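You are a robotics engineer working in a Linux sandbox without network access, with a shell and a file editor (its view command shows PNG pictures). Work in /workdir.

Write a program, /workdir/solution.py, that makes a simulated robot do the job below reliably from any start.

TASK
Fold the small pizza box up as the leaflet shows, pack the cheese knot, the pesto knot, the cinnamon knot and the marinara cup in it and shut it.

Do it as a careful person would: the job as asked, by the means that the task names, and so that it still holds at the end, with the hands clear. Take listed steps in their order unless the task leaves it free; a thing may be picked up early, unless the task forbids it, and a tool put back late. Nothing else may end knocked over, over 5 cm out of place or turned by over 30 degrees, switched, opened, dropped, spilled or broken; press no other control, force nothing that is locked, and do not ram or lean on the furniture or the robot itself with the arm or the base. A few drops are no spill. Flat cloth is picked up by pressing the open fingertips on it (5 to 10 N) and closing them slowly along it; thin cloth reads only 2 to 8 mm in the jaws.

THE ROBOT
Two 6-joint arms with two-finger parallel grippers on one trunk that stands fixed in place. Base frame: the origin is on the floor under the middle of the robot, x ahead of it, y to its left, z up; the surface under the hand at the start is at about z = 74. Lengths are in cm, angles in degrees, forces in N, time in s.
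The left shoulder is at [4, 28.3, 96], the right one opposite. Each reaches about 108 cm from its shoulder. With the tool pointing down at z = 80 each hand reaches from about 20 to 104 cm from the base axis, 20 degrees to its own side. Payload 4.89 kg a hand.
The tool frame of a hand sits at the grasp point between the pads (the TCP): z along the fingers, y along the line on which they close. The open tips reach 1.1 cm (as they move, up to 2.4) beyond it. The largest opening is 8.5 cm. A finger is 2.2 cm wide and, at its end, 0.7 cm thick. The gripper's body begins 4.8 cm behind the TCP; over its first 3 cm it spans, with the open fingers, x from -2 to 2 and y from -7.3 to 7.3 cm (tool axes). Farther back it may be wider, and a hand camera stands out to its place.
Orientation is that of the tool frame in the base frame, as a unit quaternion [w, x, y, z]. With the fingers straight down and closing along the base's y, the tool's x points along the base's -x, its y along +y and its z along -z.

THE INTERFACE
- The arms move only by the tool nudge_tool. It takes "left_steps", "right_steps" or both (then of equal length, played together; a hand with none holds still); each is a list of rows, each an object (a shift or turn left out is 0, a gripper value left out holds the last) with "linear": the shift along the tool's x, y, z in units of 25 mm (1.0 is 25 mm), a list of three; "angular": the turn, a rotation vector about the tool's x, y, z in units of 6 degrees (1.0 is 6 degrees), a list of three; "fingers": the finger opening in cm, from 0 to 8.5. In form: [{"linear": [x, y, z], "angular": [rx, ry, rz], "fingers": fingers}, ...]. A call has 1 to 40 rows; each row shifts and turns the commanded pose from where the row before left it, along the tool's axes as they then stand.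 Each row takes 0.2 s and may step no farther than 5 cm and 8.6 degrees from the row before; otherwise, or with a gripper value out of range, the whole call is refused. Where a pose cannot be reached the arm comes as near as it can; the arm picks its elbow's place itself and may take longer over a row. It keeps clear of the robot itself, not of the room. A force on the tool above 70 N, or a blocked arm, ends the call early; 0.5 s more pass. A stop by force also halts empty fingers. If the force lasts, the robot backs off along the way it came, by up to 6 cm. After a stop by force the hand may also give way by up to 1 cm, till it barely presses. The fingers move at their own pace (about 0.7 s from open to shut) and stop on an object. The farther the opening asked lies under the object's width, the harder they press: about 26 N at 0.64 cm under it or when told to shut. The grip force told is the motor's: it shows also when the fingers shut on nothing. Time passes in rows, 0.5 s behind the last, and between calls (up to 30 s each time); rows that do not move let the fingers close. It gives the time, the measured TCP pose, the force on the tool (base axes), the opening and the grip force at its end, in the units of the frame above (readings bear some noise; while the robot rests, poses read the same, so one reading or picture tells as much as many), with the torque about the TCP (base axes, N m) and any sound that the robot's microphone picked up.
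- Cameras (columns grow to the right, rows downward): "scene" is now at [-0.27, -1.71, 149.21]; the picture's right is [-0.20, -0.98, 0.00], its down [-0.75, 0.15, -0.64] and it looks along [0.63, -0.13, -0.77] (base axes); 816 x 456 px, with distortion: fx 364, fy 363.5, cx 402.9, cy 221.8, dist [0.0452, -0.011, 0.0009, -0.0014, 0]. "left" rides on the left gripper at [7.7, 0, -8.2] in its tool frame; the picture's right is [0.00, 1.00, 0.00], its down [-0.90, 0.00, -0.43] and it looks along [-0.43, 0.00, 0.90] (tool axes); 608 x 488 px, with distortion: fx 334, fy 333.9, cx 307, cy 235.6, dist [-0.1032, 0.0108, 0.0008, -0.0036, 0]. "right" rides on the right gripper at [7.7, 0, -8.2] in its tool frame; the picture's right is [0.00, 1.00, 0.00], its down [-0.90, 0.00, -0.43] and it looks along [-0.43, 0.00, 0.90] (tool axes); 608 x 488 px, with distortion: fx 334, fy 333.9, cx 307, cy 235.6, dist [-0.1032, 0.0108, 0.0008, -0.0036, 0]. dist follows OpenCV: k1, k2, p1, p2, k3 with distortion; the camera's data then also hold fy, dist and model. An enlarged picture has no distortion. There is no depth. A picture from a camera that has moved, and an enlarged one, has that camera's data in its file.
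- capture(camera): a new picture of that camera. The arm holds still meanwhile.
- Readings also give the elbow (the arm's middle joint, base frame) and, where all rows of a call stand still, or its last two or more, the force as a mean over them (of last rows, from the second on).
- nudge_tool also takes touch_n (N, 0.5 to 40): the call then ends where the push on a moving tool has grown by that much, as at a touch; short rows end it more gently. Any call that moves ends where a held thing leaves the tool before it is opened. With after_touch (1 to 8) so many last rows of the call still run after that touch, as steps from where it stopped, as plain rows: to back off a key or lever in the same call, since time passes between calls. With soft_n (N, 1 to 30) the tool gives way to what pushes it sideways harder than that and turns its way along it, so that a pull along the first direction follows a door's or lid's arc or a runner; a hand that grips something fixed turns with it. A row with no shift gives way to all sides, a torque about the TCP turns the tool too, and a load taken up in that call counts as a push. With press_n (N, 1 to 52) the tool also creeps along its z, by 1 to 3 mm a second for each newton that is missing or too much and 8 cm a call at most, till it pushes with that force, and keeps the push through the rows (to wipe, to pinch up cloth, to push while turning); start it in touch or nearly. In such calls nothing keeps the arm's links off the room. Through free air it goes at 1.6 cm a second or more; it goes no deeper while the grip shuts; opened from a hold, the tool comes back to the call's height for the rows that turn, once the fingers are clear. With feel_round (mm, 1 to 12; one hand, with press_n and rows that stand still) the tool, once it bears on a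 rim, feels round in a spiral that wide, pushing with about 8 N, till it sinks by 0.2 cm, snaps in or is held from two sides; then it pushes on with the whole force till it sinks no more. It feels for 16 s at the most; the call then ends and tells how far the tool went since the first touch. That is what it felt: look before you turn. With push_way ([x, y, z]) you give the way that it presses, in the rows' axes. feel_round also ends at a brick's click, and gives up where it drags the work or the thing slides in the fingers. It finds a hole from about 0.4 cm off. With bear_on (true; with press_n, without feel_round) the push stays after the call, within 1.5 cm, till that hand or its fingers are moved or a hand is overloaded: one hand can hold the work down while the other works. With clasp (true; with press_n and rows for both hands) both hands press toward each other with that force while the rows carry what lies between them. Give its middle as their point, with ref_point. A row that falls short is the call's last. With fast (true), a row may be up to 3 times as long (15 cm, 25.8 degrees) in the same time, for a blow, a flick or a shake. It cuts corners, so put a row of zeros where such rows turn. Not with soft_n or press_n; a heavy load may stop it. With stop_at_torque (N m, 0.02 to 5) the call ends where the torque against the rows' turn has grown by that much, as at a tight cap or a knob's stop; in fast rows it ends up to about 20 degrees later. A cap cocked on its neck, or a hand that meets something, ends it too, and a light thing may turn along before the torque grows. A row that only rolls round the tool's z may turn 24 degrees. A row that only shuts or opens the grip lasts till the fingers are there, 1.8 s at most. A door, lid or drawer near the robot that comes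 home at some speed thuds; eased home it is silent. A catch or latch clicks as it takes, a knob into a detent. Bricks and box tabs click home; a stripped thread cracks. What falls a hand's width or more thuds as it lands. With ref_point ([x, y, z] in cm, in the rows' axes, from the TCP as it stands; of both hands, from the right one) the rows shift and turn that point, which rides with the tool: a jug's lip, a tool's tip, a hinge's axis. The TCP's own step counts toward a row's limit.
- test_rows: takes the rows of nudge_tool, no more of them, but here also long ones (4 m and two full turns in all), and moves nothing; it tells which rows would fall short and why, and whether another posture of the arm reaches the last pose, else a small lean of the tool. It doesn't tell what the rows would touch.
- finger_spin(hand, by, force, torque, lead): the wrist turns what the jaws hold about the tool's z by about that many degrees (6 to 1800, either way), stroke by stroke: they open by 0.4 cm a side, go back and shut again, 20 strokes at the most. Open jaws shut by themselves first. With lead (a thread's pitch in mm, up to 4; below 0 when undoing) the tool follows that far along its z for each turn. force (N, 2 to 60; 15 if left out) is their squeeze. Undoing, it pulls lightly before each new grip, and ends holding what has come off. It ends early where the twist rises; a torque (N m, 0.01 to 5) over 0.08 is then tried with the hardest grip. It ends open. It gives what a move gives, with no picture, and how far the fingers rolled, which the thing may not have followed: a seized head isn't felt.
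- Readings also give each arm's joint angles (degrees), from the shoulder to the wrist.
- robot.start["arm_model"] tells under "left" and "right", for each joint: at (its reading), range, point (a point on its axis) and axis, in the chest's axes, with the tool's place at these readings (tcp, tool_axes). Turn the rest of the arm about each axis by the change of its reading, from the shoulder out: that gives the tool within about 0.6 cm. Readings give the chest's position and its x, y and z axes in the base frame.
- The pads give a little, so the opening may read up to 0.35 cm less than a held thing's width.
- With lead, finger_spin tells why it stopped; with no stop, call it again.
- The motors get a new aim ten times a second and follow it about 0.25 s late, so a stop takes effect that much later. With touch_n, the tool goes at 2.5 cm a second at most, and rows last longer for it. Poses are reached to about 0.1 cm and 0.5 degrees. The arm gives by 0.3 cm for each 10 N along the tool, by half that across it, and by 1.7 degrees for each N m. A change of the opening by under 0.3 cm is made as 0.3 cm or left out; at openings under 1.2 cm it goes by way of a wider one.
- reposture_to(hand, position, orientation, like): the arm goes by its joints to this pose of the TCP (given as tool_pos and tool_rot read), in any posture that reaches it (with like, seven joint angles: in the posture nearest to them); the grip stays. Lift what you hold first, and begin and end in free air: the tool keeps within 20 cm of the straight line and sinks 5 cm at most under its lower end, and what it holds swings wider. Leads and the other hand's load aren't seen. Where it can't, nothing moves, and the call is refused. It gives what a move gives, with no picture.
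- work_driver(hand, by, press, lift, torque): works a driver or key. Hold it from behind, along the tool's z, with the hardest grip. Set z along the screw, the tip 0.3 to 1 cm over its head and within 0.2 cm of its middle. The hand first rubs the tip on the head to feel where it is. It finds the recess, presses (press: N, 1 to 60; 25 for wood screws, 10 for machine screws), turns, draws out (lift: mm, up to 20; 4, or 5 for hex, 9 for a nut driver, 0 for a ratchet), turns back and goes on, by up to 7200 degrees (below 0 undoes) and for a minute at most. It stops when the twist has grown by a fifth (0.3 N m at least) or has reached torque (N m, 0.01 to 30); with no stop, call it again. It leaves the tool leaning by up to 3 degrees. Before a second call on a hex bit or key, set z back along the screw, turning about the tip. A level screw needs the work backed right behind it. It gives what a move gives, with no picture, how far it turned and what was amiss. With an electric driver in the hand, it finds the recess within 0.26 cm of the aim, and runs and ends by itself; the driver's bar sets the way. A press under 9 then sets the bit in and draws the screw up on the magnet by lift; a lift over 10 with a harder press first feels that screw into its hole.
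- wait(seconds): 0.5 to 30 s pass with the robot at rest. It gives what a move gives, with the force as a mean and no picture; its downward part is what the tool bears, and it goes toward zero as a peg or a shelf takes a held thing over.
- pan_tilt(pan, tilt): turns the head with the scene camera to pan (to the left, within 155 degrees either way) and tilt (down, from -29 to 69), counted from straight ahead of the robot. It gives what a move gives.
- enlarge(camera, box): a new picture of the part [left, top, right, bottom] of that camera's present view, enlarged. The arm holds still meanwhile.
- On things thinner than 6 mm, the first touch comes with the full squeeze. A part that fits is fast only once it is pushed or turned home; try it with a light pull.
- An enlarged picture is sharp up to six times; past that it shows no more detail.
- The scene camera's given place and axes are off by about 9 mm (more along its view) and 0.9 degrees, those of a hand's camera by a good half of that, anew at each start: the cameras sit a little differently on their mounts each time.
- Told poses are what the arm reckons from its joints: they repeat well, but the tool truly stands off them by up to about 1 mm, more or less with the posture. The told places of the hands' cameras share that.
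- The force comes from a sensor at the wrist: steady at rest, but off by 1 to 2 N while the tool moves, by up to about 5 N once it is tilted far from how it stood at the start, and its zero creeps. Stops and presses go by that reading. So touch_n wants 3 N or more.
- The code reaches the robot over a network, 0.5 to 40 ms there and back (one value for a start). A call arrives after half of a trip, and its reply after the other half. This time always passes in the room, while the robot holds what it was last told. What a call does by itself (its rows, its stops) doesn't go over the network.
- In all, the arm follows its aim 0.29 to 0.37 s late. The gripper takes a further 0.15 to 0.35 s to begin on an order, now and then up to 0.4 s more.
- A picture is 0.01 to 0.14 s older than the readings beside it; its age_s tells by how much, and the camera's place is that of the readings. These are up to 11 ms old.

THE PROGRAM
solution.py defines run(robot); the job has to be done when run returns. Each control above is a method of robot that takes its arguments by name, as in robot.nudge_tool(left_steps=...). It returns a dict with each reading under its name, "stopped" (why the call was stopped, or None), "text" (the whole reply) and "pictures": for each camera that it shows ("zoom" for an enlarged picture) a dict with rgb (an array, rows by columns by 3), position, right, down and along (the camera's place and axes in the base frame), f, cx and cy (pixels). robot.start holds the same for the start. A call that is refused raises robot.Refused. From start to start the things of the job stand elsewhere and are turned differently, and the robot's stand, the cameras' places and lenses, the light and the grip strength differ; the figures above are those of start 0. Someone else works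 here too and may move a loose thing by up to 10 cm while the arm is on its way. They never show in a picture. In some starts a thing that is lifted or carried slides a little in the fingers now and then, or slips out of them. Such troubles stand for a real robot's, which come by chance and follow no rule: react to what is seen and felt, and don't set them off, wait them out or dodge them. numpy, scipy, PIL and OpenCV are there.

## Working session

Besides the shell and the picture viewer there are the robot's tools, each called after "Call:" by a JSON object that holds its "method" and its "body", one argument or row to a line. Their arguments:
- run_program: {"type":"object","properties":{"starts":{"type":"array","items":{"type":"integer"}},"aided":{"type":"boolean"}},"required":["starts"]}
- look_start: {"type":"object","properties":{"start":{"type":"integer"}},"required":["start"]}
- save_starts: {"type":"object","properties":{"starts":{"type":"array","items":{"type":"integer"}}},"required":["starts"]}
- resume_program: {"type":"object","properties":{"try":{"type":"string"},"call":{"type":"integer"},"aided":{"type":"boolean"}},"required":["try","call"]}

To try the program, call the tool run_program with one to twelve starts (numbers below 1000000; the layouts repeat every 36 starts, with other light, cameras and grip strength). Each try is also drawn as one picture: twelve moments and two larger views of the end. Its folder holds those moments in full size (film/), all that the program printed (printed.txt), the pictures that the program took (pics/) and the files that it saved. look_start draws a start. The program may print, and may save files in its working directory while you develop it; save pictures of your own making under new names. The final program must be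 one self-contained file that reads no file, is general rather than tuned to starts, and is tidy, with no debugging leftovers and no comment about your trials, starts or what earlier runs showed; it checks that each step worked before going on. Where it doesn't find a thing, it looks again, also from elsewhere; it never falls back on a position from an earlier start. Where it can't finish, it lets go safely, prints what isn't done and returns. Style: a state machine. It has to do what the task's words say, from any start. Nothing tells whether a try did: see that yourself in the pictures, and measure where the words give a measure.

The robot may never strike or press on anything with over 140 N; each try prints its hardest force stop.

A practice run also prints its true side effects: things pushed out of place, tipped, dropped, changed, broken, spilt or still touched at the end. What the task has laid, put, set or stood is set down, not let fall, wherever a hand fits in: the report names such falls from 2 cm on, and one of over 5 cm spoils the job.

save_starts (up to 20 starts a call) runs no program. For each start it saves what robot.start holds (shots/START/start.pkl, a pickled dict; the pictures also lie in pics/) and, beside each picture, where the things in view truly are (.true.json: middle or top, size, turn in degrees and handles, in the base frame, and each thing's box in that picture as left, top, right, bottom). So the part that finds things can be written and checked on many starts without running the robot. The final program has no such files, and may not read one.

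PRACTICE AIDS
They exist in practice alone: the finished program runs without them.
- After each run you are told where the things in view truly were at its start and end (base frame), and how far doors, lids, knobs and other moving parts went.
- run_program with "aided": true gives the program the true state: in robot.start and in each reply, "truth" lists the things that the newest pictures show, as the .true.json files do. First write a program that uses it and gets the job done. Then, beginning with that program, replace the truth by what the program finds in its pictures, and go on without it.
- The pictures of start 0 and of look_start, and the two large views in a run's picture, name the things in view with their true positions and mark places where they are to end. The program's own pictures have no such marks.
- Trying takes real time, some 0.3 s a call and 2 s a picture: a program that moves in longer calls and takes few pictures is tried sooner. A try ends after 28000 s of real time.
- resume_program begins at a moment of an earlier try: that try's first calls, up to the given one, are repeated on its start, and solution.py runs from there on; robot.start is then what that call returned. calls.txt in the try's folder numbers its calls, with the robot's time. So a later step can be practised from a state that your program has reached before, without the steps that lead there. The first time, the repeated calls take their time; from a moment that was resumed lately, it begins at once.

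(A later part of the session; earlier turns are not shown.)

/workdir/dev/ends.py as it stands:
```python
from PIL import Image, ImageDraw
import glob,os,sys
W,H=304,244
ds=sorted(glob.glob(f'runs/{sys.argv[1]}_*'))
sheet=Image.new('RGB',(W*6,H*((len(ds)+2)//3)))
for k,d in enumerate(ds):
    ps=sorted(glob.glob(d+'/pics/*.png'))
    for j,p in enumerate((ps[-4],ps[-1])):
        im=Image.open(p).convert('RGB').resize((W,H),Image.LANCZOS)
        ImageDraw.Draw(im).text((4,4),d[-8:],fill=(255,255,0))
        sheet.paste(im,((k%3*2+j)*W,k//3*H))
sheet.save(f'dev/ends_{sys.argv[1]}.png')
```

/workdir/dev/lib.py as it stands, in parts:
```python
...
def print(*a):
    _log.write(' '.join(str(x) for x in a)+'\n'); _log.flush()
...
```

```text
truly, at the start (base frame, cm): small pizza box middle [44.9, -64.5, 74.1], turned -171.0 degrees; cheese knot middle [41.7, -21.6, 75.7], turned 33.0 degrees; small pizza box inside top [44.9, -64.7, 74.3], turned -171.0 degrees; pesto knot middle [48.8, -17.0, 75.7], turned 83.0 degrees; cinnamon knot middle [37.1, -14.5, 75.7], turned 133.0 degrees; marinara cup middle [44.2, -10.0, 75.7], turned 33.0 degrees; small pizza box front wall middle [43.0, -52.4, 74.1], turned to -0.0 degrees (shut 90.0, open 0.0); small pizza box wall top middle [42.5, -49.6, 74.1], turned to -0.0 degrees (shut 90.0, open 0.0); small pizza box left front ear middle [54.5, -50.6, 74.1], turned to -0.0 degrees (shut 90.0, open 0.0); small pizza box inner wall middle [42.1, -46.8, 74.1], turned to -0.0 degrees (shut 90.0, open 0.0); order tray middle [42.9, -15.8, 74.6], turned 33.0 degrees; small pizza box left side middle [56.5, -62.7, 74.1], turned to 0.0 degrees (shut 90.0, open 0.0); small pizza box right front ear middle [31.4, -54.2, 74.1], turned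 to -0.0 degrees (shut 90.0, open 0.0); small pizza box right side middle [33.3, -66.3, 74.1], turned to 0.0 degrees (shut 90.0, open 0.0); box leaflet middle [77.1, -52.2, 87.3], turned -103.0 degrees; small pizza box back wall middle [46.8, -76.6, 74.1], turned to -0.0 degrees (shut 90.0, open 0.0)
truly, at the end (base frame, cm): small pizza box middle [41.7, -50.6, 74.1], turned 153.0 degrees; cheese knot middle [37.1, -52.3, 75.6], turned 41.0 degrees; small pizza box inside top [41.6, -50.7, 74.3], turned 153.0 degrees; pesto knot middle [43.2, -55.6, 75.6], turned 90.0 degrees; cinnamon knot middle [39.9, -46.2, 75.6], turned 140.0 degrees; marinara cup middle [46.1, -49.4, 75.6], turned 35.0 degrees; small pizza box wall top middle [46.0, -42.3, 79.2], turned to 91.6 degrees (shut 90.0, open 0.0); small pizza box front wall middle [46.1, -42.0, 76.7], turned to 89.5 degrees (shut 90.0, open 0.0); small pizza box inner wall middle [45.8, -42.6, 76.7], turned to 87.6 degrees (shut 90.0, open 0.0); small pizza box lid flap middle [45.6, -43.0, 76.5], turned to 86.2 degrees (shut 90.0, open 0.0); small pizza box lid middle [41.4, -51.2, 78.9], turned to 93.7 degrees (shut 90.0, open 0.0); small pizza box left lid wing middle [49.2, -54.9, 76.9], turned to 91.6 degrees (shut 90.0, open 0.0); small pizza box left side middle [49.8, -54.8, 76.7], turned to 91.1 degrees (shut 90.0, open 0.0); small pizza box left back ear middle [43.1, -61.6, 76.6], turned to 94.0 degrees (shut 90.0, open 0.0); small pizza box back wall middle [37.2, -59.3, 76.7], turned to 88.4 degrees (shut 90.0, open 0.0); small pizza box right lid wing middle [33.9, -47.0, 76.9], turned to 92.1 degrees (shut 90.0, open 0.0)
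truly, parts that move: small pizza box front wall turns from 90 (shut) to 0 (open) degrees: -0 at the start, -0 to 90.5 on the way, 89.5 at the end; small pizza box wall top turns from 90 (shut) to 0 (open) degrees: -0 at the start, -0.2 to 97.5 on the way, 91.6 at the end; small pizza box left front ear turns from 90 (shut) to 0 (open) degrees: -0 at the start, -72.2 to 165.6 on the way, 89.6 at the end; small pizza box inner wall turns from 90 (shut) to 0 (open) degrees: -0 at the start, -0 to 109.6 on the way, 87.6 at the end; small pizza box left side turns from 90 (shut) to 0 (open) degrees: 0 at the start, 0 to 159 on the way, 91.1 at the end; small pizza box right front ear turns from 90 (shut) to 0 (open) degrees: -0 at the start, -68.5 to 161.2 on the way, 89.6 at the end; small pizza box right side turns from 90 (shut) to 0 (open) degrees: 0 at the start, 0 to 157.8 on the way, 90.1 at the end; small pizza box back wall turns from 90 (shut) to 0 (open) degrees: -0 at the start, -0.4 to 90.5 on the way, 88.4 at the end

start 427: the program ran to its end; ended at 1228 s after 506 calls; force stops 0; side effects: none; picture: runs/072_start427/film.png
truly, at the start (base frame, cm): small pizza box middle [39.2, -57.2, 74.1], turned 158.0 degrees; cheese knot middle [57.3, -19.5, 75.7], turned 101.0 degrees; small pizza box inside top [39.1, -57.4, 74.3], turned 158.0 degrees; pesto knot middle [55.8, -11.2, 75.7], turned 151.0 degrees; cinnamon knot middle [49.1, -21.1, 75.7], turned -159.0 degrees; marinara cup middle [47.5, -12.8, 75.7], turned 101.0 degrees; small pizza box left side middle [50.0, -61.7, 74.1], turned to -0.0 degrees (shut 90.0, open 0.0); box leaflet middle [76.9, -57.7, 87.3], turned -99.0 degrees; small pizza box left front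 ear middle [54.7, -50.3, 74.1], turned to -0.0 degrees (shut 90.0, open 0.0); small pizza box left back ear middle [45.4, -72.9, 74.1], turned to 0.0 degrees (shut 90.0, open 0.0); order tray middle [52.4, -16.1, 74.6], turned 101.0 degrees; small pizza box front wall middle [43.9, -45.9, 74.1], turned to -0.0 degrees (shut 90.0, open 0.0); small pizza box wall top middle [45.0, -43.2, 74.1], turned to -0.0 degrees (shut 90.0, open 0.0); small pizza box back wall middle [34.6, -68.5, 74.1], turned to -0.0 degrees (shut 90.0, open 0.0); small pizza box inner wall middle [46.0, -40.6, 74.1], turned to 0.0 degrees (shut 90.0, open 0.0); small pizza box right side middle [28.4, -52.8, 74.1], turned to 0.0 degrees (shut 90.0, open 0.0)
truly, at the end (base frame, cm): small pizza box middle [43.8, -51.6, 74.1], turned -167.0 degrees; cheese knot middle [41.4, -56.2, 75.6], turned 102.0 degrees; small pizza box inside top [43.8, -51.8, 74.3], turned -167.0 degrees; pesto knot middle [47.9, -54.4, 75.6], turned 163.0 degrees; cinnamon knot middle [39.9, -49.4, 75.6], turned -158.0 degrees; marinara cup middle [46.8, -47.7, 75.6], turned 103.0 degrees; small pizza box wall top middle [41.8, -42.5, 79.2], turned to 92.9 degrees (shut 90.0, open 0.0); small pizza box front wall middle [41.7, -42.2, 76.7], turned to 89.5 degrees (shut 90.0, open 0.0); small pizza box inner wall middle [41.8, -42.9, 76.7], turned to 86.3 degrees (shut 90.0, open 0.0); small pizza box lid flap middle [41.9, -43.3, 76.5], turned to 85.9 degrees (shut 90.0, open 0.0); small pizza box lid middle [43.9, -52.3, 78.9], turned to 93.9 degrees (shut 90.0, open 0.0); small pizza box left lid wing middle [52.3, -50.1, 76.9], turned to 90.7 degrees (shut 90.0, open 0.0); small pizza box left side middle [52.7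, -49.7, 76.7], turned to 91.3 degrees (shut 90.0, open 0.0); small pizza box left back ear middle [51.9, -59.3, 76.6], turned to 92.5 degrees (shut 90.0, open 0.0); small pizza box back wall middle [45.9, -61.2, 76.7], turned to 88.1 degrees (shut 90.0, open 0.0); small pizza box right lid wing middle [35.5, -53.9, 76.9], turned to 92.8 degrees (shut 90.0, open 0.0)
truly, parts that move: small pizza box left side turns from 90 (shut) to 0 (open) degrees: -0 at the start, -0 to 158.3 on the way, 91.3 at the end; small pizza box left front ear turns from 90 (shut) to 0 (open) degrees: -0 at the start, -70.1 to 169.1 on the way, 89.6 at the end; small pizza box left back ear turns from 90 (shut) to 0 (open) degrees: 0 at the start, -70 to 163.7 on the way, 92.5 at the end; small pizza box front wall turns from 90 (shut) to 0 (open) degrees: -0 at the start, -0.6 to 89.9 on the way, 89.5 at the end; small pizza box wall top turns from 90 (shut) to 0 (open) degrees: -0 at the start, -0 to 97.4 on the way, 92.9 at the end; small pizza box back wall turns from 90 (shut) to 0 (open) degrees: -0 at the start, -0.1 to 90.5 on the way, 88.1 at the end; small pizza box inner wall turns from 90 (shut) to 0 (open) degrees: 0 at the start, 0 to 104.4 on the way, 86.3 at the end; small pizza box right side turns from 90 (shut) to 0 (open) degrees: 0 at the start, 0 to 158.7 on the way, 90.2 at the end

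start 428: the program ran to its end; ended at 1167 s after 474 calls; force stops 0; side effects: none; picture: runs/072_start428/film.png
truly, at the start (base frame, cm): small pizza box middle [74.3, -23.3, 74.1], turned -143.0 degrees; cheese knot middle [53.8, 12.2, 75.7], turned 41.0 degrees; small pizza box inside top [74.5, -23.5, 74.3], turned -143.0 degrees; pesto knot middle [60.1, 17.7, 75.7], turned 91.0 degrees; cinnamon knot middle [48.2, 18.5, 75.7], turned 141.0 degrees; marinara cup middle [54.6, 24.0, 75.7], turned 41.0 degrees; small pizza box right front ear middle [57.6, -20.5, 74.1], turned to -0.0 degrees (shut 90.0, open 0.0); small pizza box right side middle [65.0, -30.3, 74.1], turned to -0.0 degrees (shut 90.0, open 0.0); small pizza box front wall middle [67.0, -13.5, 74.1], turned to -0.0 degrees (shut 90.0, open 0.0); small pizza box wall top middle [65.3, -11.2, 74.1], turned to -0.0 degrees (shut 90.0, open 0.0); small pizza box inner wall middle [63.6, -8.9, 74.1], turned to -0.0 degrees (shut 90.0, open 0.0); order tray middle [54.2, 18.1, 74.6], turned 41.0 degrees; small pizza box right back ear middle [72.3, -40.1, 74.1], turned to 0.0 degrees (shut 90.0, open 0.0); small pizza box back wall middle [81.7, -33.1, 74.1], turned to -0.0 degrees (shut 90.0, open 0.0); small pizza box left front ear middle [76.4, -6.5, 74.1], turned to -0.0 degrees (shut 90.0, open 0.0); small pizza box left side middle [83.7, -16.3, 74.1], turned to 0.0 degrees (shut 90.0, open 0.0)
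truly, at the end (base frame, cm): small pizza box inside top [74.5, -16.8, 74.3], turned -162.0 degrees; small pizza box lid middle [74.6, -17.3, 79.3], turned to 92.1 degrees (shut 90.0, open 0.0); small pizza box right lid wing middle [66.3, -19.6, 77.3], turned to 91.6 degrees (shut 90.0, open 0.0); small pizza box wall top middle [71.6, -7.7, 79.2], turned to 92.7 degrees (shut 90.0, open 0.0); small pizza box right side middle [65.7, -19.4, 76.7], turned to 90.1 degrees (shut 90.0, open 0.0); small pizza box lid flap middle [71.8, -8.5, 77.2], turned to 87.6 degrees (shut 90.0, open 0.0); small pizza box back wall middle [77.4, -25.9, 76.7], turned to 87.7 degrees (shut 90.0, open 0.0); small pizza box inner wall middle [71.7, -8.1, 76.7], turned to 86.5 degrees (shut 90.0, open 0.0); small pizza box front wall middle [71.5, -7.4, 76.7], turned to 89.5 degrees (shut 90.0, open 0.0); small pizza box left lid wing middle [82.7, -14.3, 77.3], turned to 92.3 degrees (shut 90.0, open 0.0); small pizza box left side middle [83.1, -13.8, 76.7], turned to 90.5 degrees (shut 90.0, open 0.0); box leaflet middle [96.2, 6.8, 87.3], turned -37.0 degrees
truly, parts that move: small pizza box right front ear turns from 90 (shut) to 0 (open) degrees: -0 at the start, -69 to 164 on the way, 89.6 at the end; small pizza box right side turns from 90 (shut) to 0 (open) degrees: -0 at the start, -0 to 158 on the way, 90.1 at the end; small pizza box front wall turns from 90 (shut) to 0 (open) degrees: -0 at the start, -0 to 90.5 on the way, 89.5 at the end; small pizza box wall top turns from 90 (shut) to 0 (open) degrees: -0 at the start, -0 to 98 on the way, 92.7 at the end; small pizza box inner wall turns from 90 (shut) to 0 (open) degrees: -0 at the start, -0 to 101.1 on the way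, 86.5 at the end; small pizza box right back ear turns from 90 (shut) to 0 (open) degrees: 0 at the start, -68.9 to 162.6 on the way, 91.7 at the end; small pizza box back wall turns from 90 (shut) to 0 (open) degrees: -0 at the start, -0.4 to 90.6 on the way, 87.7 at the end; small pizza box left front ear turns from 90 (shut) to 0 (open) degrees: -0 at the start, -68.1 to 162.1 on the way, 89.6 at the end

start 429: the program ran to its end; ended at 1178 s after 487 calls; force stops 0; side effects: none; picture: runs/072_start429/film.png
truly, at the start (base frame, cm): small pizza box middle [70.7, -5.2, 74.1], turned -128.0 degrees; cheese knot middle [48.3, 19.1, 75.7], turned 170.0 degrees; small pizza box inside top [70.8, -5.4, 74.3], turned -128.0 degrees; pesto knot middle [40.1, 20.5, 75.7], turned -140.0 degrees; cinnamon knot middle [46.9, 10.8, 75.7], turned -90.0 degrees; marinara cup middle [38.6, 12.2, 75.7], turned 170.0 degrees; small pizza box right front ear middle [53.8, -6.9, 74.1], turned to -0.0 degrees (shut 90.0, open 0.0); small pizza box right side middle [63.4, -14.5, 74.1], turned to 0.0 degrees (shut 90.0, open 0.0); box leaflet middle [89.0, 21.8, 87.3], turned -31.0 degrees; small pizza box front wall middle [61.0, 2.3, 74.1], turned to -0.0 degrees (shut 90.0, open 0.0); small pizza box wall top middle [58.7, 4.1, 74.1], turned to -0.0 degrees (shut 90.0, open 0.0); small pizza box right back ear middle [73.1, -22.0, 74.1], turned to 0.0 degrees (shut 90.0, open 0.0); small pizza box inner wall middle [56.5, 5.8, 74.1], turned to -0.0 degrees (shut 90.0, open 0.0); small pizza box back wall middle [80.3, -12.8, 74.1], turned to -0.0 degrees (shut 90.0, open 0.0); small pizza box left front ear middle [68.2, 11.5, 74.1], turned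 to -0.0 degrees (shut 90.0, open 0.0); small pizza box left side middle [77.9, 4.0, 74.1], turned to 0.0 degrees (shut 90.0, open 0.0)
truly, at the end (base frame, cm): small pizza box inside top [67.9, -7.9, 74.3], turned -167.0 degrees; small pizza box lid middle [68.1, -8.4, 79.3], turned to 92.1 degrees (shut 90.0, open 0.0); small pizza box right lid wing middle [59.5, -10.0, 77.3], turned to 90.7 degrees (shut 90.0, open 0.0); small pizza box wall top middle [65.8, 1.4, 79.2], turned to 92.5 degrees (shut 90.0, open 0.0); small pizza box right side middle [59.0, -9.8, 76.7], turned to 90.0 degrees (shut 90.0, open 0.0); small pizza box lid flap middle [66.0, 0.6, 77.2], turned to 87.6 degrees (shut 90.0, open 0.0); small pizza box inner wall middle [65.9, 1.0, 76.7], turned to 86.7 degrees (shut 90.0, open 0.0); small pizza box back wall middle [70.1, -17.2, 76.7], turned to 87.8 degrees (shut 90.0, open 0.0); small pizza box front wall middle [65.7, 1.7, 76.7], turned to 89.5 degrees (shut 90.0, open 0.0); small pizza box left lid wing middle [76.4, -6.1, 77.3], turned to 91.1 degrees (shut 90.0, open 0.0); small pizza box left side middle [76.8, -5.7, 76.7], turned to 90.5 degrees (shut 90.0, open 0.0); order tray middle [43.5, 15.6, 74.6], turned 170.0 degrees; box leaflet middle [89.0, 21.8, 87.3], turned -31.0 degrees
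truly, parts that move: small pizza box right front ear turns from 90 (shut) to 0 (open) degrees: -0 at the start, -71.6 to 162.9 on the way, 89.6 at the end; small pizza box right side turns from 90 (shut) to 0 (open) degrees: 0 at the start, 0 to 158.8 on the way, 90 at the end; small pizza box front wall turns from 90 (shut) to 0 (open) degrees: -0 at the start, -0.1 to 90.5 on the way, 89.5 at the end; small pizza box wall top turns from 90 (shut) to 0 (open) degrees: -0 at the start, -0.4 to 97.3 on the way, 92.5 at the end; small pizza box right back ear turns from 90 (shut) to 0 (open) degrees: 0 at the start, -71.6 to 163.9 on the way, 91.7 at the end; small pizza box inner wall turns from 90 (shut) to 0 (open) degrees: -0 at the start, -0.2 to 109.8 on the way, 86.7 at the end; small pizza box back wall turns from 90 (shut) to 0 (open) degrees: -0 at the start, -2.1 to 90.5 on the way, 87.8 at the end; small pizza box left front ear turns from 90 (shut) to 0 (open) degrees: -0 at the start, -68.1 to 164.9 on the way, 89.6 at the end

start 430: the program ran to its end; ended at 1017 s after 449 calls; force stops 0; side effects: none; picture: runs/072_start430/film.png
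truly, at the start (base frame, cm): small pizza box middle [70.1, -21.1, 74.1], turned -146.0 degrees; cheese knot middle [83.8, 13.9, 75.7], turned 92.0 degrees; small pizza box inside top [70.2, -21.2, 74.3], turned -146.0 degrees; pesto knot middle [83.5, 22.3, 75.7], turned 142.0 degrees; cinnamon knot middle [75.4, 13.7, 75.7], turned -168.0 degrees; marinara cup middle [75.1, 22.1, 75.7], turned 92.0 degrees; small pizza box right front ear middle [53.6, -17.5, 74.1], turned to -0.0 degrees (shut 90.0, open 0.0); small pizza box wall top middle [61.6, -8.6, 74.1], turned to -0.0 degrees (shut 90.0, open 0.0); small pizza box inner wall middle [60.0, -6.2, 74.1], turned to 0.0 degrees (shut 90.0, open 0.0); small pizza box front wall middle [63.3, -11.0, 74.1], turned to -0.0 degrees (shut 90.0, open 0.0); small pizza box right side middle [60.4, -27.7, 74.1], turned to 0.0 degrees (shut 90.0, open 0.0); order tray middle [79.4, 18.0, 74.6], turned 92.0 degrees; small pizza box left front ear middle [72.9, -4.4, 74.1], turned to -0.0 degrees (shut 90.0, open 0.0); small pizza box left side middle [79.8, -14.5, 74.1], turned to 0.0 degrees (shut 90.0, open 0.0); small pizza box right back ear middle [67.3, -37.7, 74.1], turned to 0.0 degrees (shut 90.0, open 0.0); small pizza box back wall middle [77.0, -31.2, 74.1], turned to -0.0 degrees (shut 90.0, open 0.0)
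truly, at the end (base frame, cm): small pizza box middle [69.6, -8.3, 74.1], turned 173.0 degrees; cheese knot middle [65.7, -11.5, 75.6], turned 83.0 degrees; small pizza box inside top [69.5, -8.5, 74.3], turned 173.0 degrees; pesto knot middle [72.5, -12.2, 75.6], turned 128.0 degrees; cinnamon knot middle [66.7, -4.5, 75.6], turned -176.0 degrees; marinara cup middle [73.3, -5.6, 75.6], turned 102.0 degrees; small pizza box wall top middle [70.7, 1.0, 79.2], turned to 92.5 degrees (shut 90.0, open 0.0); small pizza box front wall middle [70.8, 1.3, 76.7], turned to 89.5 degrees (shut 90.0, open 0.0); small pizza box inner wall middle [70.7, 0.6, 76.7], turned to 86.7 degrees (shut 90.0, open 0.0); small pizza box lid flap middle [70.6, 0.2, 76.5], turned to 86.0 degrees (shut 90.0, open 0.0); small pizza box lid middle [69.5, -9.0, 78.9], turned to 93.8 degrees (shut 90.0, open 0.0); order tray middle [79.4, 18.0, 74.6], turned 92.0 degrees; small pizza box right lid wing middle [60.9, -7.6, 76.9], turned to 91.7 degrees (shut 90.0, open 0.0); small pizza box right side middle [60.5, -7.2, 76.7], turned to 90.2 degrees (shut 90.0, open 0.0); small pizza box right back ear middle [62.2, -16.6, 76.7], turned to 93.3 degrees (shut 90.0, open 0.0); small pizza box back wall middle [68.3, -18.0, 76.7], turned to 88.2 degrees (shut 90.0, open 0.0)
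truly, parts that move: small pizza box right front ear turns from 90 (shut) to 0 (open) degrees: -0 at the start, -73.1 to 163.6 on the way, 89.6 at the end; small pizza box wall top turns from 90 (shut) to 0 (open) degrees: -0 at the start, -0.1 to 97.3 on the way, 92.5 at the end; small pizza box inner wall turns from 90 (shut) to 0 (open) degrees: 0 at the start, 0 to 106.8 on the way, 86.7 at the end; small pizza box front wall turns from 90 (shut) to 0 (open) degrees: -0 at the start, -0.2 to 90.5 on the way, 89.5 at the end; small pizza box right side turns from 90 (shut) to 0 (open) degrees: 0 at the start, 0 to 159.3 on the way, 90.2 at the end; small pizza box left front ear turns from 90 (shut) to 0 (open) degrees: -0 at the start, -68.8 to 160 on the way, 89.6 at the end; small pizza box left side turns from 90 (shut) to 0 (open) degrees: 0 at the start, 0 to 158 on the way, 90.5 at the end; small pizza box right back ear turns from 90 (shut) to 0 (open) degrees: 0 at the start, -73.1 to 165.4 on the way, 93.3 at the end

start 431: the program ran to its end; ended at 1201 s after 492 calls; force stops 0; side effects: none; picture: runs/072_start431/film.png
truly, at the start (base frame, cm): small pizza box middle [77.0, -2.7, 74.1], turned -150.0 degrees; cheese knot middle [46.2, 35.2, 75.7], turned -126.0 degrees; small pizza box inside top [77.1, -2.9, 74.3], turned -150.0 degrees; pesto knot middle [41.2, 28.4, 75.7], turned -76.0 degrees; cinnamon knot middle [53.0, 30.3, 75.7], turned -26.0 degrees; marinara cup middle [48.0, 23.5, 75.7], turned -126.0 degrees; small pizza box right front ear middle [60.7, 2.0, 74.1], turned to -0.0 degrees (shut 90.0, open 0.0); small pizza box right side middle [66.9, -8.6, 74.1], turned to 0.0 degrees (shut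 90.0, open 0.0); order tray middle [47.1, 29.4, 74.6], turned -126.0 degrees; small pizza box front wall middle [70.8, 7.9, 74.1], turned to -0.0 degrees (shut 90.0, open 0.0); small pizza box wall top middle [69.4, 10.4, 74.1], turned to -0.0 degrees (shut 90.0, open 0.0); small pizza box inner wall middle [68.0, 12.8, 74.1], turned to -0.0 degrees (shut 90.0, open 0.0); small pizza box right back ear middle [73.0, -19.1, 74.1], turned to 0.0 degrees (shut 90.0, open 0.0); small pizza box left front ear middle [80.9, 13.8, 74.1], turned to -0.0 degrees (shut 90.0, open 0.0); small pizza box back wall middle [83.1, -13.3, 74.1], turned to -0.0 degrees (shut 90.0, open 0.0); small pizza box left side middle [87.1, 3.2, 74.1], turned to 0.0 degrees (shut 90.0, open 0.0)
truly, at the end (base frame, cm): small pizza box inside top [78.3, -5.7, 74.3], turned 173.0 degrees; small pizza box lid middle [78.3, -6.2, 79.2], turned to 92.5 degrees (shut 90.0, open 0.0); small pizza box right lid wing middle [69.7, -4.8, 77.2], turned to 91.6 degrees (shut 90.0, open 0.0); small pizza box wall top middle [79.5, 3.8, 79.2], turned to 92.3 degrees (shut 90.0, open 0.0); small pizza box right side middle [69.3, -4.4, 76.7], turned to 91.4 degrees (shut 90.0, open 0.0); small pizza box lid flap middle [79.4, 3.0, 77.1], turned to 87.2 degrees (shut 90.0, open 0.0); small pizza box back wall middle [77.2, -15.2, 76.7], turned to 87.7 degrees (shut 90.0, open 0.0); small pizza box inner wall middle [79.5, 3.4, 76.7], turned to 86.9 degrees (shut 90.0, open 0.0); small pizza box front wall middle [79.5, 4.1, 76.7], turned to 89.5 degrees (shut 90.0, open 0.0); small pizza box left lid wing middle [86.9, -6.9, 77.2], turned to 91.0 degrees (shut 90.0, open 0.0); small pizza box left side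 middle [87.4, -6.6, 76.7], turned to 90.4 degrees (shut 90.0, open 0.0); box leaflet middle [101.1, 23.3, 87.3], turned -50.0 degrees
truly, parts that move: small pizza box right front ear turns from 90 (shut) to 0 (open) degrees: -0 at the start, -70.7 to 162.3 on the way, 89.6 at the end; small pizza box right side turns from 90 (shut) to 0 (open) degrees: 0 at the start, 0 to 158.5 on the way, 91.4 at the end; small pizza box front wall turns from 90 (shut) to 0 (open) degrees: -0 at the start, -0 to 90.5 on the way, 89.5 at the end; small pizza box wall top turns from 90 (shut) to 0 (open) degrees: -0 at the start, -0 to 97.8 on the way, 92.3 at the end; small pizza box inner wall turns from 90 (shut) to 0 (open) degrees: -0 at the start, -0 to 103.9 on the way, 86.9 at the end; small pizza box right back ear turns from 90 (shut) to 0 (open) degrees: 0 at the start, -70.7 to 163.3 on the way, 92 at the end; small pizza box left front ear turns from 90 (shut) to 0 (open) degrees: -0 at the start, -65.9 to 161.7 on the way, 89.6 at the end; small pizza box back wall turns from 90 (shut) to 0 (open) degrees: -0 at the start, -0.1 to 90.5 on the way, 87.7 at the end

start 432: the program ran to its end; ended at 1069 s after 466 calls; force stops 0; side effects: none; picture: runs/072_start432/film.png
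truly, at the start (base frame, cm): small pizza box middle [78.5, -23.0, 74.1], turned -136.0 degrees; cheese knot middle [51.6, 12.8, 75.7], turned -92.0 degrees; small pizza box inside top [78.6, -23.1, 74.3], turned -136.0 degrees; pesto knot middle [51.3, 4.4, 75.7], turned -42.0 degrees; cinnamon knot middle [60.0, 12.6, 75.7], turned 8.0 degrees; marinara cup middle [59.7, 4.2, 75.7], turned -92.0 degrees; small pizza box right front ear middle [61.6, -22.2, 74.1], turned to -0.0 degrees (shut 90.0, open 0.0); order tray middle [55.6, 8.5, 74.6], turned -92.0 degrees; small pizza box right side middle [70.0, -31.1, 74.1], turned to 0.0 degrees (shut 90.0, open 0.0); small pizza box front wall middle [70.1, -14.1, 74.1], turned to -0.0 degrees (shut 90.0, open 0.0); small pizza box wall top middle [68.1, -12.1, 74.1], turned to -0.0 degrees (shut 90.0, open 0.0); small pizza box inner wall middle [66.1, -10.0, 74.1], turned to 0.0 degrees (shut 90.0, open 0.0); small pizza box right back ear middle [78.4, -39.9, 74.1], turned to 0.0 degrees (shut 90.0, open 0.0)
truly, at the end (base frame, cm): small pizza box middle [67.5, -16.4, 74.1], turned 164.0 degrees; cheese knot middle [63.1, -19.0, 75.6], turned -83.0 degrees; small pizza box inside top [67.4, -16.6, 74.3], turned 164.0 degrees; pesto knot middle [69.8, -20.8, 75.6], turned -34.0 degrees; cinnamon knot middle [65.0, -12.5, 75.6], turned 15.0 degrees; marinara cup middle [71.5, -14.4, 75.6], turned -102.0 degrees; small pizza box wall top middle [70.0, -7.4, 79.2], turned to 93.1 degrees (shut 90.0, open 0.0); small pizza box front wall middle [70.1, -7.1, 76.7], turned to 89.5 degrees (shut 90.0, open 0.0); small pizza box lid flap middle [69.8, -8.2, 77.0], turned to 87.3 degrees (shut 90.0, open 0.0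); small pizza box inner wall middle [69.9, -7.8, 76.7], turned to 86.1 degrees (shut 90.0, open 0.0); small pizza box lid middle [67.3, -17.1, 79.2], turned to 92.5 degrees (shut 90.0, open 0.0); small pizza box right lid wing middle [59.1, -14.4, 77.2], turned to 92.3 degrees (shut 90.0, open 0.0); small pizza box right side middle [58.7, -13.9, 76.7], turned to 90.2 degrees (shut 90.0, open 0.0); small pizza box right back ear middle [58.9, -23.6, 76.7], turned to 91.6 degrees (shut 90.0, open 0.0); small pizza box back wall middle [64.8, -25.8, 76.7], turned to 87.9 degrees (shut 90.0, open 0.0); small pizza box left lid wing middle [75.7, -19.1, 77.2], turned to 90.6 degrees (shut 90.0, open 0.0)
truly, parts that move: small pizza box right front ear turns from 90 (shut) to 0 (open) degrees: -0 at the start, -69.6 to 166.5 on the way, 89.6 at the end; small pizza box right side turns from 90 (shut) to 0 (open) degrees: 0 at the start, 0 to 158.2 on the way, 90.2 at the end; small pizza box front wall turns from 90 (shut) to 0 (open) degrees: -0 at the start, -0.3 to 90.5 on the way, 89.5 at the end; small pizza box wall top turns from 90 (shut) to 0 (open) degrees: -0 at the start, -0 to 97.4 on the way, 93.1 at the end; small pizza box inner wall turns from 90 (shut) to 0 (open) degrees: 0 at the start, 0 to 97.2 on the way, 86.1 at the end; small pizza box right back ear turns from 90 (shut) to 0 (open) degrees: 0 at the start, -69.5 to 162.5 on the way, 91.6 at the end; small pizza box back wall turns from 90 (shut) to 0 (open) degrees: -0 at the start, -1.8 to 90.6 on the way, 87.9 at the end; small pizza box left front ear turns from 90 (shut) to 0 (open) degrees: -0 at the start, -68.1 to 162.7 on the way, 89.6 at the end

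start 433: the program ran to its end; ended at 1153 s after 493 calls; force stops 0; side effects: none; picture: runs/072_start433/film.png
truly, at the start (base frame, cm): small pizza box middle [83.0, -19.7, 74.1], turned -171.0 degrees; cheese knot middle [57.4, 5.7, 75.7], turned 1.0 degrees; small pizza box inside top [83.0, -19.9, 74.3], turned -171.0 degrees; pesto knot middle [65.8, 5.9, 75.7], turned 51.0 degrees; cinnamon knot middle [57.3, 14.1, 75.7], turned 101.0 degrees; marinara cup middle [65.7, 14.3, 75.7], turned 1.0 degrees; small pizza box right back ear middle [73.2, -33.5, 74.1], turned to 0.0 degrees (shut 90.0, open 0.0); small pizza box right lid wing middle [76.0, -45.3, 74.1], turned to 0.0 degrees (shut 90.0, open 0.0); small pizza box right side middle [71.4, -21.5, 74.1], turned to 0.0 degrees (shut 90.0, open 0.0); small pizza box back wall middle [84.8, -31.8, 74.1], turned to -0.0 degrees (shut 90.0, open 0.0); small pizza box lid middle [86.6, -43.3, 74.1], turned to -0.0 degrees (shut 90.0, open 0.0); order tray middle [61.6, 10.0, 74.6], turned 1.0 degrees; small pizza box right front ear middle [69.5, -9.3, 74.1], turned to -0.0 degrees (shut 90.0, open 0.0); small pizza box left back ear middle [96.4, -30.0, 74.1], turned to 0.0 degrees (shut 90.0, open 0.0); small pizza box lid flap middle [88.3, -54.5, 74.1], turned to 0.0 degrees (shut 90.0, open 0.0); small pizza box left lid wing middle [97.2, -42.1, 74.1], turned to 0.0 degrees (shut 90.0, open 0.0)
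truly, at the end (base frame, cm): small pizza box middle [77.9, -13.0, 74.1], turned 170.0 degrees; cheese knot middle [73.9, -15.8, 75.6], turned -9.0 degrees; small pizza box inside top [77.9, -13.2, 74.3], turned 170.0 degrees; pesto knot middle [80.6, -17.0, 75.6], turned 42.0 degrees; cinnamon knot middle [75.1, -9.1, 75.6], turned 90.0 degrees; marinara cup middle [81.7, -10.3, 75.6], turned -8.0 degrees; small pizza box wall top middle [79.5, -3.8, 79.2], turned to 91.6 degrees (shut 90.0, open 0.0); small pizza box front wall middle [79.6, -3.5, 76.7], turned to 89.4 degrees (shut 90.0, open 0.0); small pizza box inner wall middle [79.5, -4.2, 76.7], turned to 87.6 degrees (shut 90.0, open 0.0); small pizza box lid flap middle [79.4, -4.6, 76.5], turned to 86.1 degrees (shut 90.0, open 0.0); small pizza box lid middle [77.8, -13.6, 78.9], turned to 93.8 degrees (shut 90.0, open 0.0); small pizza box right lid wing middle [69.4, -11.9, 76.9], turned to 92.3 degrees (shut 90.0, open 0.0); small pizza box right side middle [68.9, -11.4, 76.7], turned to 90.1 degrees (shut 90.0, open 0.0); small pizza box right back ear middle [70.2, -21.0, 76.7], turned to 93.0 degrees (shut 90.0, open 0.0); small pizza box back wall middle [76.3, -22.6, 76.7], turned to 88.3 degrees (shut 90.0, open 0.0); small pizza box left lid wing middle [86.4, -14.9, 76.9], turned to 91.4 degrees (shut 90.0, open 0.0)
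truly, parts that move: small pizza box right back ear turns from 90 (shut) to 0 (open) degrees: 0 at the start, -68.7 to 165.1 on the way, 93 at the end; small pizza box right lid wing turns from 90 (shut) to 0 (open) degrees: 0 at the start, 0 to 159.9 on the way, 92.3 at the end; small pizza box right side turns from 90 (shut) to 0 (open) degrees: 0 at the start, 0 to 157.9 on the way, 90.1 at the end; small pizza box back wall turns from 90 (shut) to 0 (open) degrees: -0 at the start, -0.2 to 90.5 on the way, 88.3 at the end; small pizza box lid turns from 90 (shut) to 0 (open) degrees: -0 at the start, -0.5 to 93.8 on the way, 93.8 at the end; small pizza box right front ear turns from 90 (shut) to 0 (open) degrees: -0 at the start, -68.8 to 164.4 on the way, 89.6 at the end; small pizza box left back ear turns from 90 (shut) to 0 (open) degrees: 0 at the start, -68 to 162.3 on the way, 91.2 at the end; small pizza box lid flap turns from 90 (shut) to 0 (open) degrees: 0 at the start, 0 to 120.5 on the way, 86.1 at the end

start 434: the program ran to its end; ended at 1308 s after 528 calls; force stops 0; side effects: none; picture: runs/072_start434/film.png
truly, at the start (base frame, cm): small pizza box middle [48.3, -68.1, 74.1], turned -137.0 degrees; cheese knot middle [53.9, -9.1, 75.7], turned -138.0 degrees; small pizza box inside top [48.4, -68.2, 74.3], turned -137.0 degrees; pesto knot middle [47.7, -14.8, 75.7], turned -88.0 degrees; cinnamon knot middle [59.5, -15.4, 75.7], turned -38.0 degrees; marinara cup middle [53.3, -21.0, 75.7], turned -138.0 degrees; small pizza box left front ear middle [48.5, -51.2, 74.1], turned to -0.0 degrees (shut 90.0, open 0.0); small pizza box front wall middle [40.0, -59.2, 74.1], turned to -0.0 degrees (shut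 90.0, open 0.0); small pizza box wall top middle [38.0, -57.0, 74.1], turned to -0.0 degrees (shut 90.0, open 0.0); small pizza box inner wall middle [36.1, -55.0, 74.1], turned to -0.0 degrees (shut 90.0, open 0.0); order tray middle [53.6, -15.1, 74.6], turned -138.0 degrees; small pizza box left side middle [56.9, -60.2, 74.1], turned to 0.0 degrees (shut 90.0, open 0.0); small pizza box right front ear middle [31.4, -67.1, 74.1], turned to -0.0 degrees (shut 90.0, open 0.0); small pizza box right side middle [39.7, -76.1, 74.1], turned to 0.0 degrees (shut 90.0, open 0.0); small pizza box left back ear middle [65.2, -69.1, 74.1], turned to 0.0 degrees (shut 90.0, open 0.0); small pizza box back wall middle [56.6, -77.1, 74.1], turned to -0.0 degrees (shut 90.0, open 0.0)
truly, at the end (base frame, cm): small pizza box middle [41.7, -49.0, 74.1], turned -165.0 degrees; cheese knot middle [39.4, -53.5, 75.6], turned -143.0 degrees; small pizza box inside top [41.8, -49.1, 74.3], turned -165.0 degrees; pesto knot middle [46.1, -51.6, 75.6], turned -92.0 degrees; cinnamon knot middle [37.9, -46.6, 75.6], turned -44.0 degrees; marinara cup middle [44.1, -45.0, 75.6], turned -138.0 degrees; small pizza box wall top middle [39.3, -39.9, 79.2], turned to 92.8 degrees (shut 90.0, open 0.0); small pizza box front wall middle [39.2, -39.6, 76.7], turned to 89.5 degrees (shut 90.0, open 0.0); small pizza box inner wall middle [39.4, -40.3, 76.7], turned to 86.4 degrees (shut 90.0, open 0.0); small pizza box lid flap middle [39.5, -40.7, 76.5], turned to 85.9 degrees (shut 90.0, open 0.0); small pizza box lid middle [41.9, -49.6, 78.9], turned to 93.9 degrees (shut 90.0, open 0.0); small pizza box left lid wing middle [50.2, -47.1, 76.9], turned to 92.3 degrees (shut 90.0, open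 0.0); small pizza box left side middle [50.5, -46.6, 76.7], turned to 91.3 degrees (shut 90.0, open 0.0); small pizza box left back ear middle [50.2, -56.3, 76.6], turned to 91.2 degrees (shut 90.0, open 0.0); small pizza box back wall middle [44.3, -58.4, 76.7], turned to 88.1 degrees (shut 90.0, open 0.0); small pizza box right lid wing middle [33.5, -51.6, 76.9], turned to 90.8 degrees (shut 90.0, open 0.0)
truly, parts that move: small pizza box left front ear turns from 90 (shut) to 0 (open) degrees: -0 at the start, -71 to 167.9 on the way, 89.6 at the end; small pizza box front wall turns from 90 (shut) to 0 (open) degrees: -0 at the start, -0.1 to 90.1 on the way, 89.5 at the end; small pizza box wall top turns from 90 (shut) to 0 (open) degrees: -0 at the start, -0 to 97.5 on the way, 92.8 at the end; small pizza box inner wall turns from 90 (shut) to 0 (open) degrees: -0 at the start, -0 to 105.7 on the way, 86.4 at the end; small pizza box left side turns from 90 (shut) to 0 (open) degrees: 0 at the start, 0 to 158.6 on the way, 91.3 at the end; small pizza box right front ear turns from 90 (shut) to 0 (open) degrees: -0 at the start, -72.1 to 164.1 on the way, 89.6 at the end; small pizza box right side turns from 90 (shut) to 0 (open) degrees: 0 at the start, 0 to 159 on the way, 90.5 at the end; small pizza box left back ear turns from 90 (shut) to 0 (open) degrees: 0 at the start, -70.9 to 161.8 on the way, 91.2 at the end
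fold panel: stopped in row 6 (left hand): the arm was blocked (forearm on something outside); the commanded pose is now the measured one
fold panel: stopped in row 7 (left hand): the arm was blocked (forearm on something outside); the commanded pose is now the measured one
```

```bash
cd /workdir; cmp solution.py dev/final_v3.py && echo same; python3 dev/ends.py 072; python3 - <<'E'
for r in ('072_start434',):
    L=[l.split() for l in open(f'/workdir/runs/{r}/calls.txt')]
    t=[float(l[1]) for l in L]; out=[]; cur=[]
    for k,l in enumerate(L):
        if l[3]=='capture':
            if len(cur)>5: out.append((k-len(cur)+1,t[k-len(cur)],cur))
            cur=[]
        else: cur.append(round(t[k]-t[k-1],1))
    for k,tt,c in out[:28]: print(' ',k,tt,':',' '.join(map(str,c)))
E
```

```text
same
  23 45.5 : 4.3 1.8 1.5 3.1 1.5 1.3 1.9 1.7
  36 76.9 : 7.9 2.0 2.1 6.2 1.3 1.1 3.3 3.1 1.5 0.9 3.5 1.5 3.1 1.5 2.5 8.7 1.8 2.2 1.6 1.5 2.5 2.0 1.3
  63 144.6 : 4.8 2.3 9.6 6.5 2.1 1.7 3.4
  75 183.7 : 8.0 1.9 1.7 2.5 2.0 1.7
  86 205.5 : 8.0 1.8 2.1 2.5 1.9 1.7
  95 225.9 : 4.8 2.1 2.1 1.9 1.9 3.4
  106 249.8 : 8.0 1.8 2.1 6.2 1.3 1.1 3.3 1.5 1.5 3.1 1.5 0.9 3.5 3.1 1.7 1.5 8.7 1.9 2.1 1.7 1.5 2.5 3.8 3.0
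  135 321.1 : 5.2 1.9 2.1 4.6 7.7 2.1 3.5 0.9 1.7 1.3 1.9 3.4
  152 362.3 : 5.3 1.8 2.0 4.7 7.6 2.2 3.4 0.9 1.7 1.3 1.9 3.4
  169 402.7 : 5.3 1.8 2.1 4.5 7.8 2.0 3.5 0.9 1.7 1.3 1.9 2.2 1.3
  186 450.7 : 4.7 2.1 8.7 7.3 1.9 1.7 3.4
  198 487.7 : 6.4 2.0 2.1 4.6 7.7 2.1 3.5 0.9 1.7 1.3 2.1 1.7 1.7
  216 534.6 : 5.2 1.8 2.1 6.2 1.3 1.0 2.5 1.5 3.3 2.9 2.1 8.7 2.0 3.0 1.4 1.4 2.0 2.5
  238 596.1 : 4.8 2.1 8.7 5.7 1.9 1.7 3.4
  250 632.0 : 6.4 1.9 2.1 4.3 5.4 2.1 0.9 1.3 2.0 1.3 2.5 1.7 1.7 1.5 2.4 1.7 1.7 3.4 1.9 1.1 2.2 3.0 2.1 0.9 1.9 2.0 2.1 1.9 1.7 1.3 2.1 1.8
  287 711.6 : 5.2 1.8 2.1 5.3 2.2 1.1 3.3 1.7 1.5 2.9 1.5 0.9 3.5 1.7 2.9 1.5 2.1 8.7 1.9 2.1 1.7 1.5 1.9 3.2 3.5
  315 781.6 : 4.8 2.1 2.5 2.1 1.7 3.4
  326 810.6 : 5.2 1.8 2.1 6.2 1.3 1.1 3.3 1.9 1.3 2.9 1.5 1.5 8.7 1.9 2.1 1.7 1.5 1.9 3.6 3.8
  349 872.7 : 4.8 2.1 4.9 1.9 1.7 3.4
  360 898.9 : 5.3 1.7 2.4 6.2 1.3 1.1 3.3 1.3 2.9 1.5 2.1 8.7 1.9 2.1 1.7 1.5 1.9 4.0 3.5
  382 958.7 : 4.9 2.1 8.7 2.5 2.1 1.9 3.4
  394 992.8 : 5.5 2.0 2.1 4.7 1.7 3.9 2.5 2.1 1.1 1.3 2.1 1.8
  411 1033.0 : 5.7 1.8 2.1 7.9 6.3 5.1 4.1 1.3 2.1 3.8
  425 1081.5 : 4.7 2.1 2.5 2.5 2.8 0.9 1.1 1.1 2.5 1.1 1.1 1.6 2.7 2.9 2.9 1.5 1.7 1.9 1.9 2.5
  448 1128.1 : 4.7 2.3 2.5 2.9 2.9 1.1 1.1 2.5 2.5 1.1 1.1 1.5 2.7 3.3 1.9 1.6 1.7 1.7 1.9 2.4
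  471 1175.0 : 4.8 2.1 2.3 2.5 2.5 2.5 2.5 2.5 2.5 2.9 1.1 1.1 1.5 2.7 2.9 2.1 1.6 1.7 2.1 1.9 2.4
  495 1228.0 : 4.8 2.3 1.1 1.1 1.5 2.9 2.5 1.6 1.7 2.1 1.9 2.4
  512 1263.1 : 4.7 2.2 2.1 9.4 6.3 3.1 1.5 2.7 2.3 1.5 1.5 2.5 1.9 2.1 1.7 3.6
```

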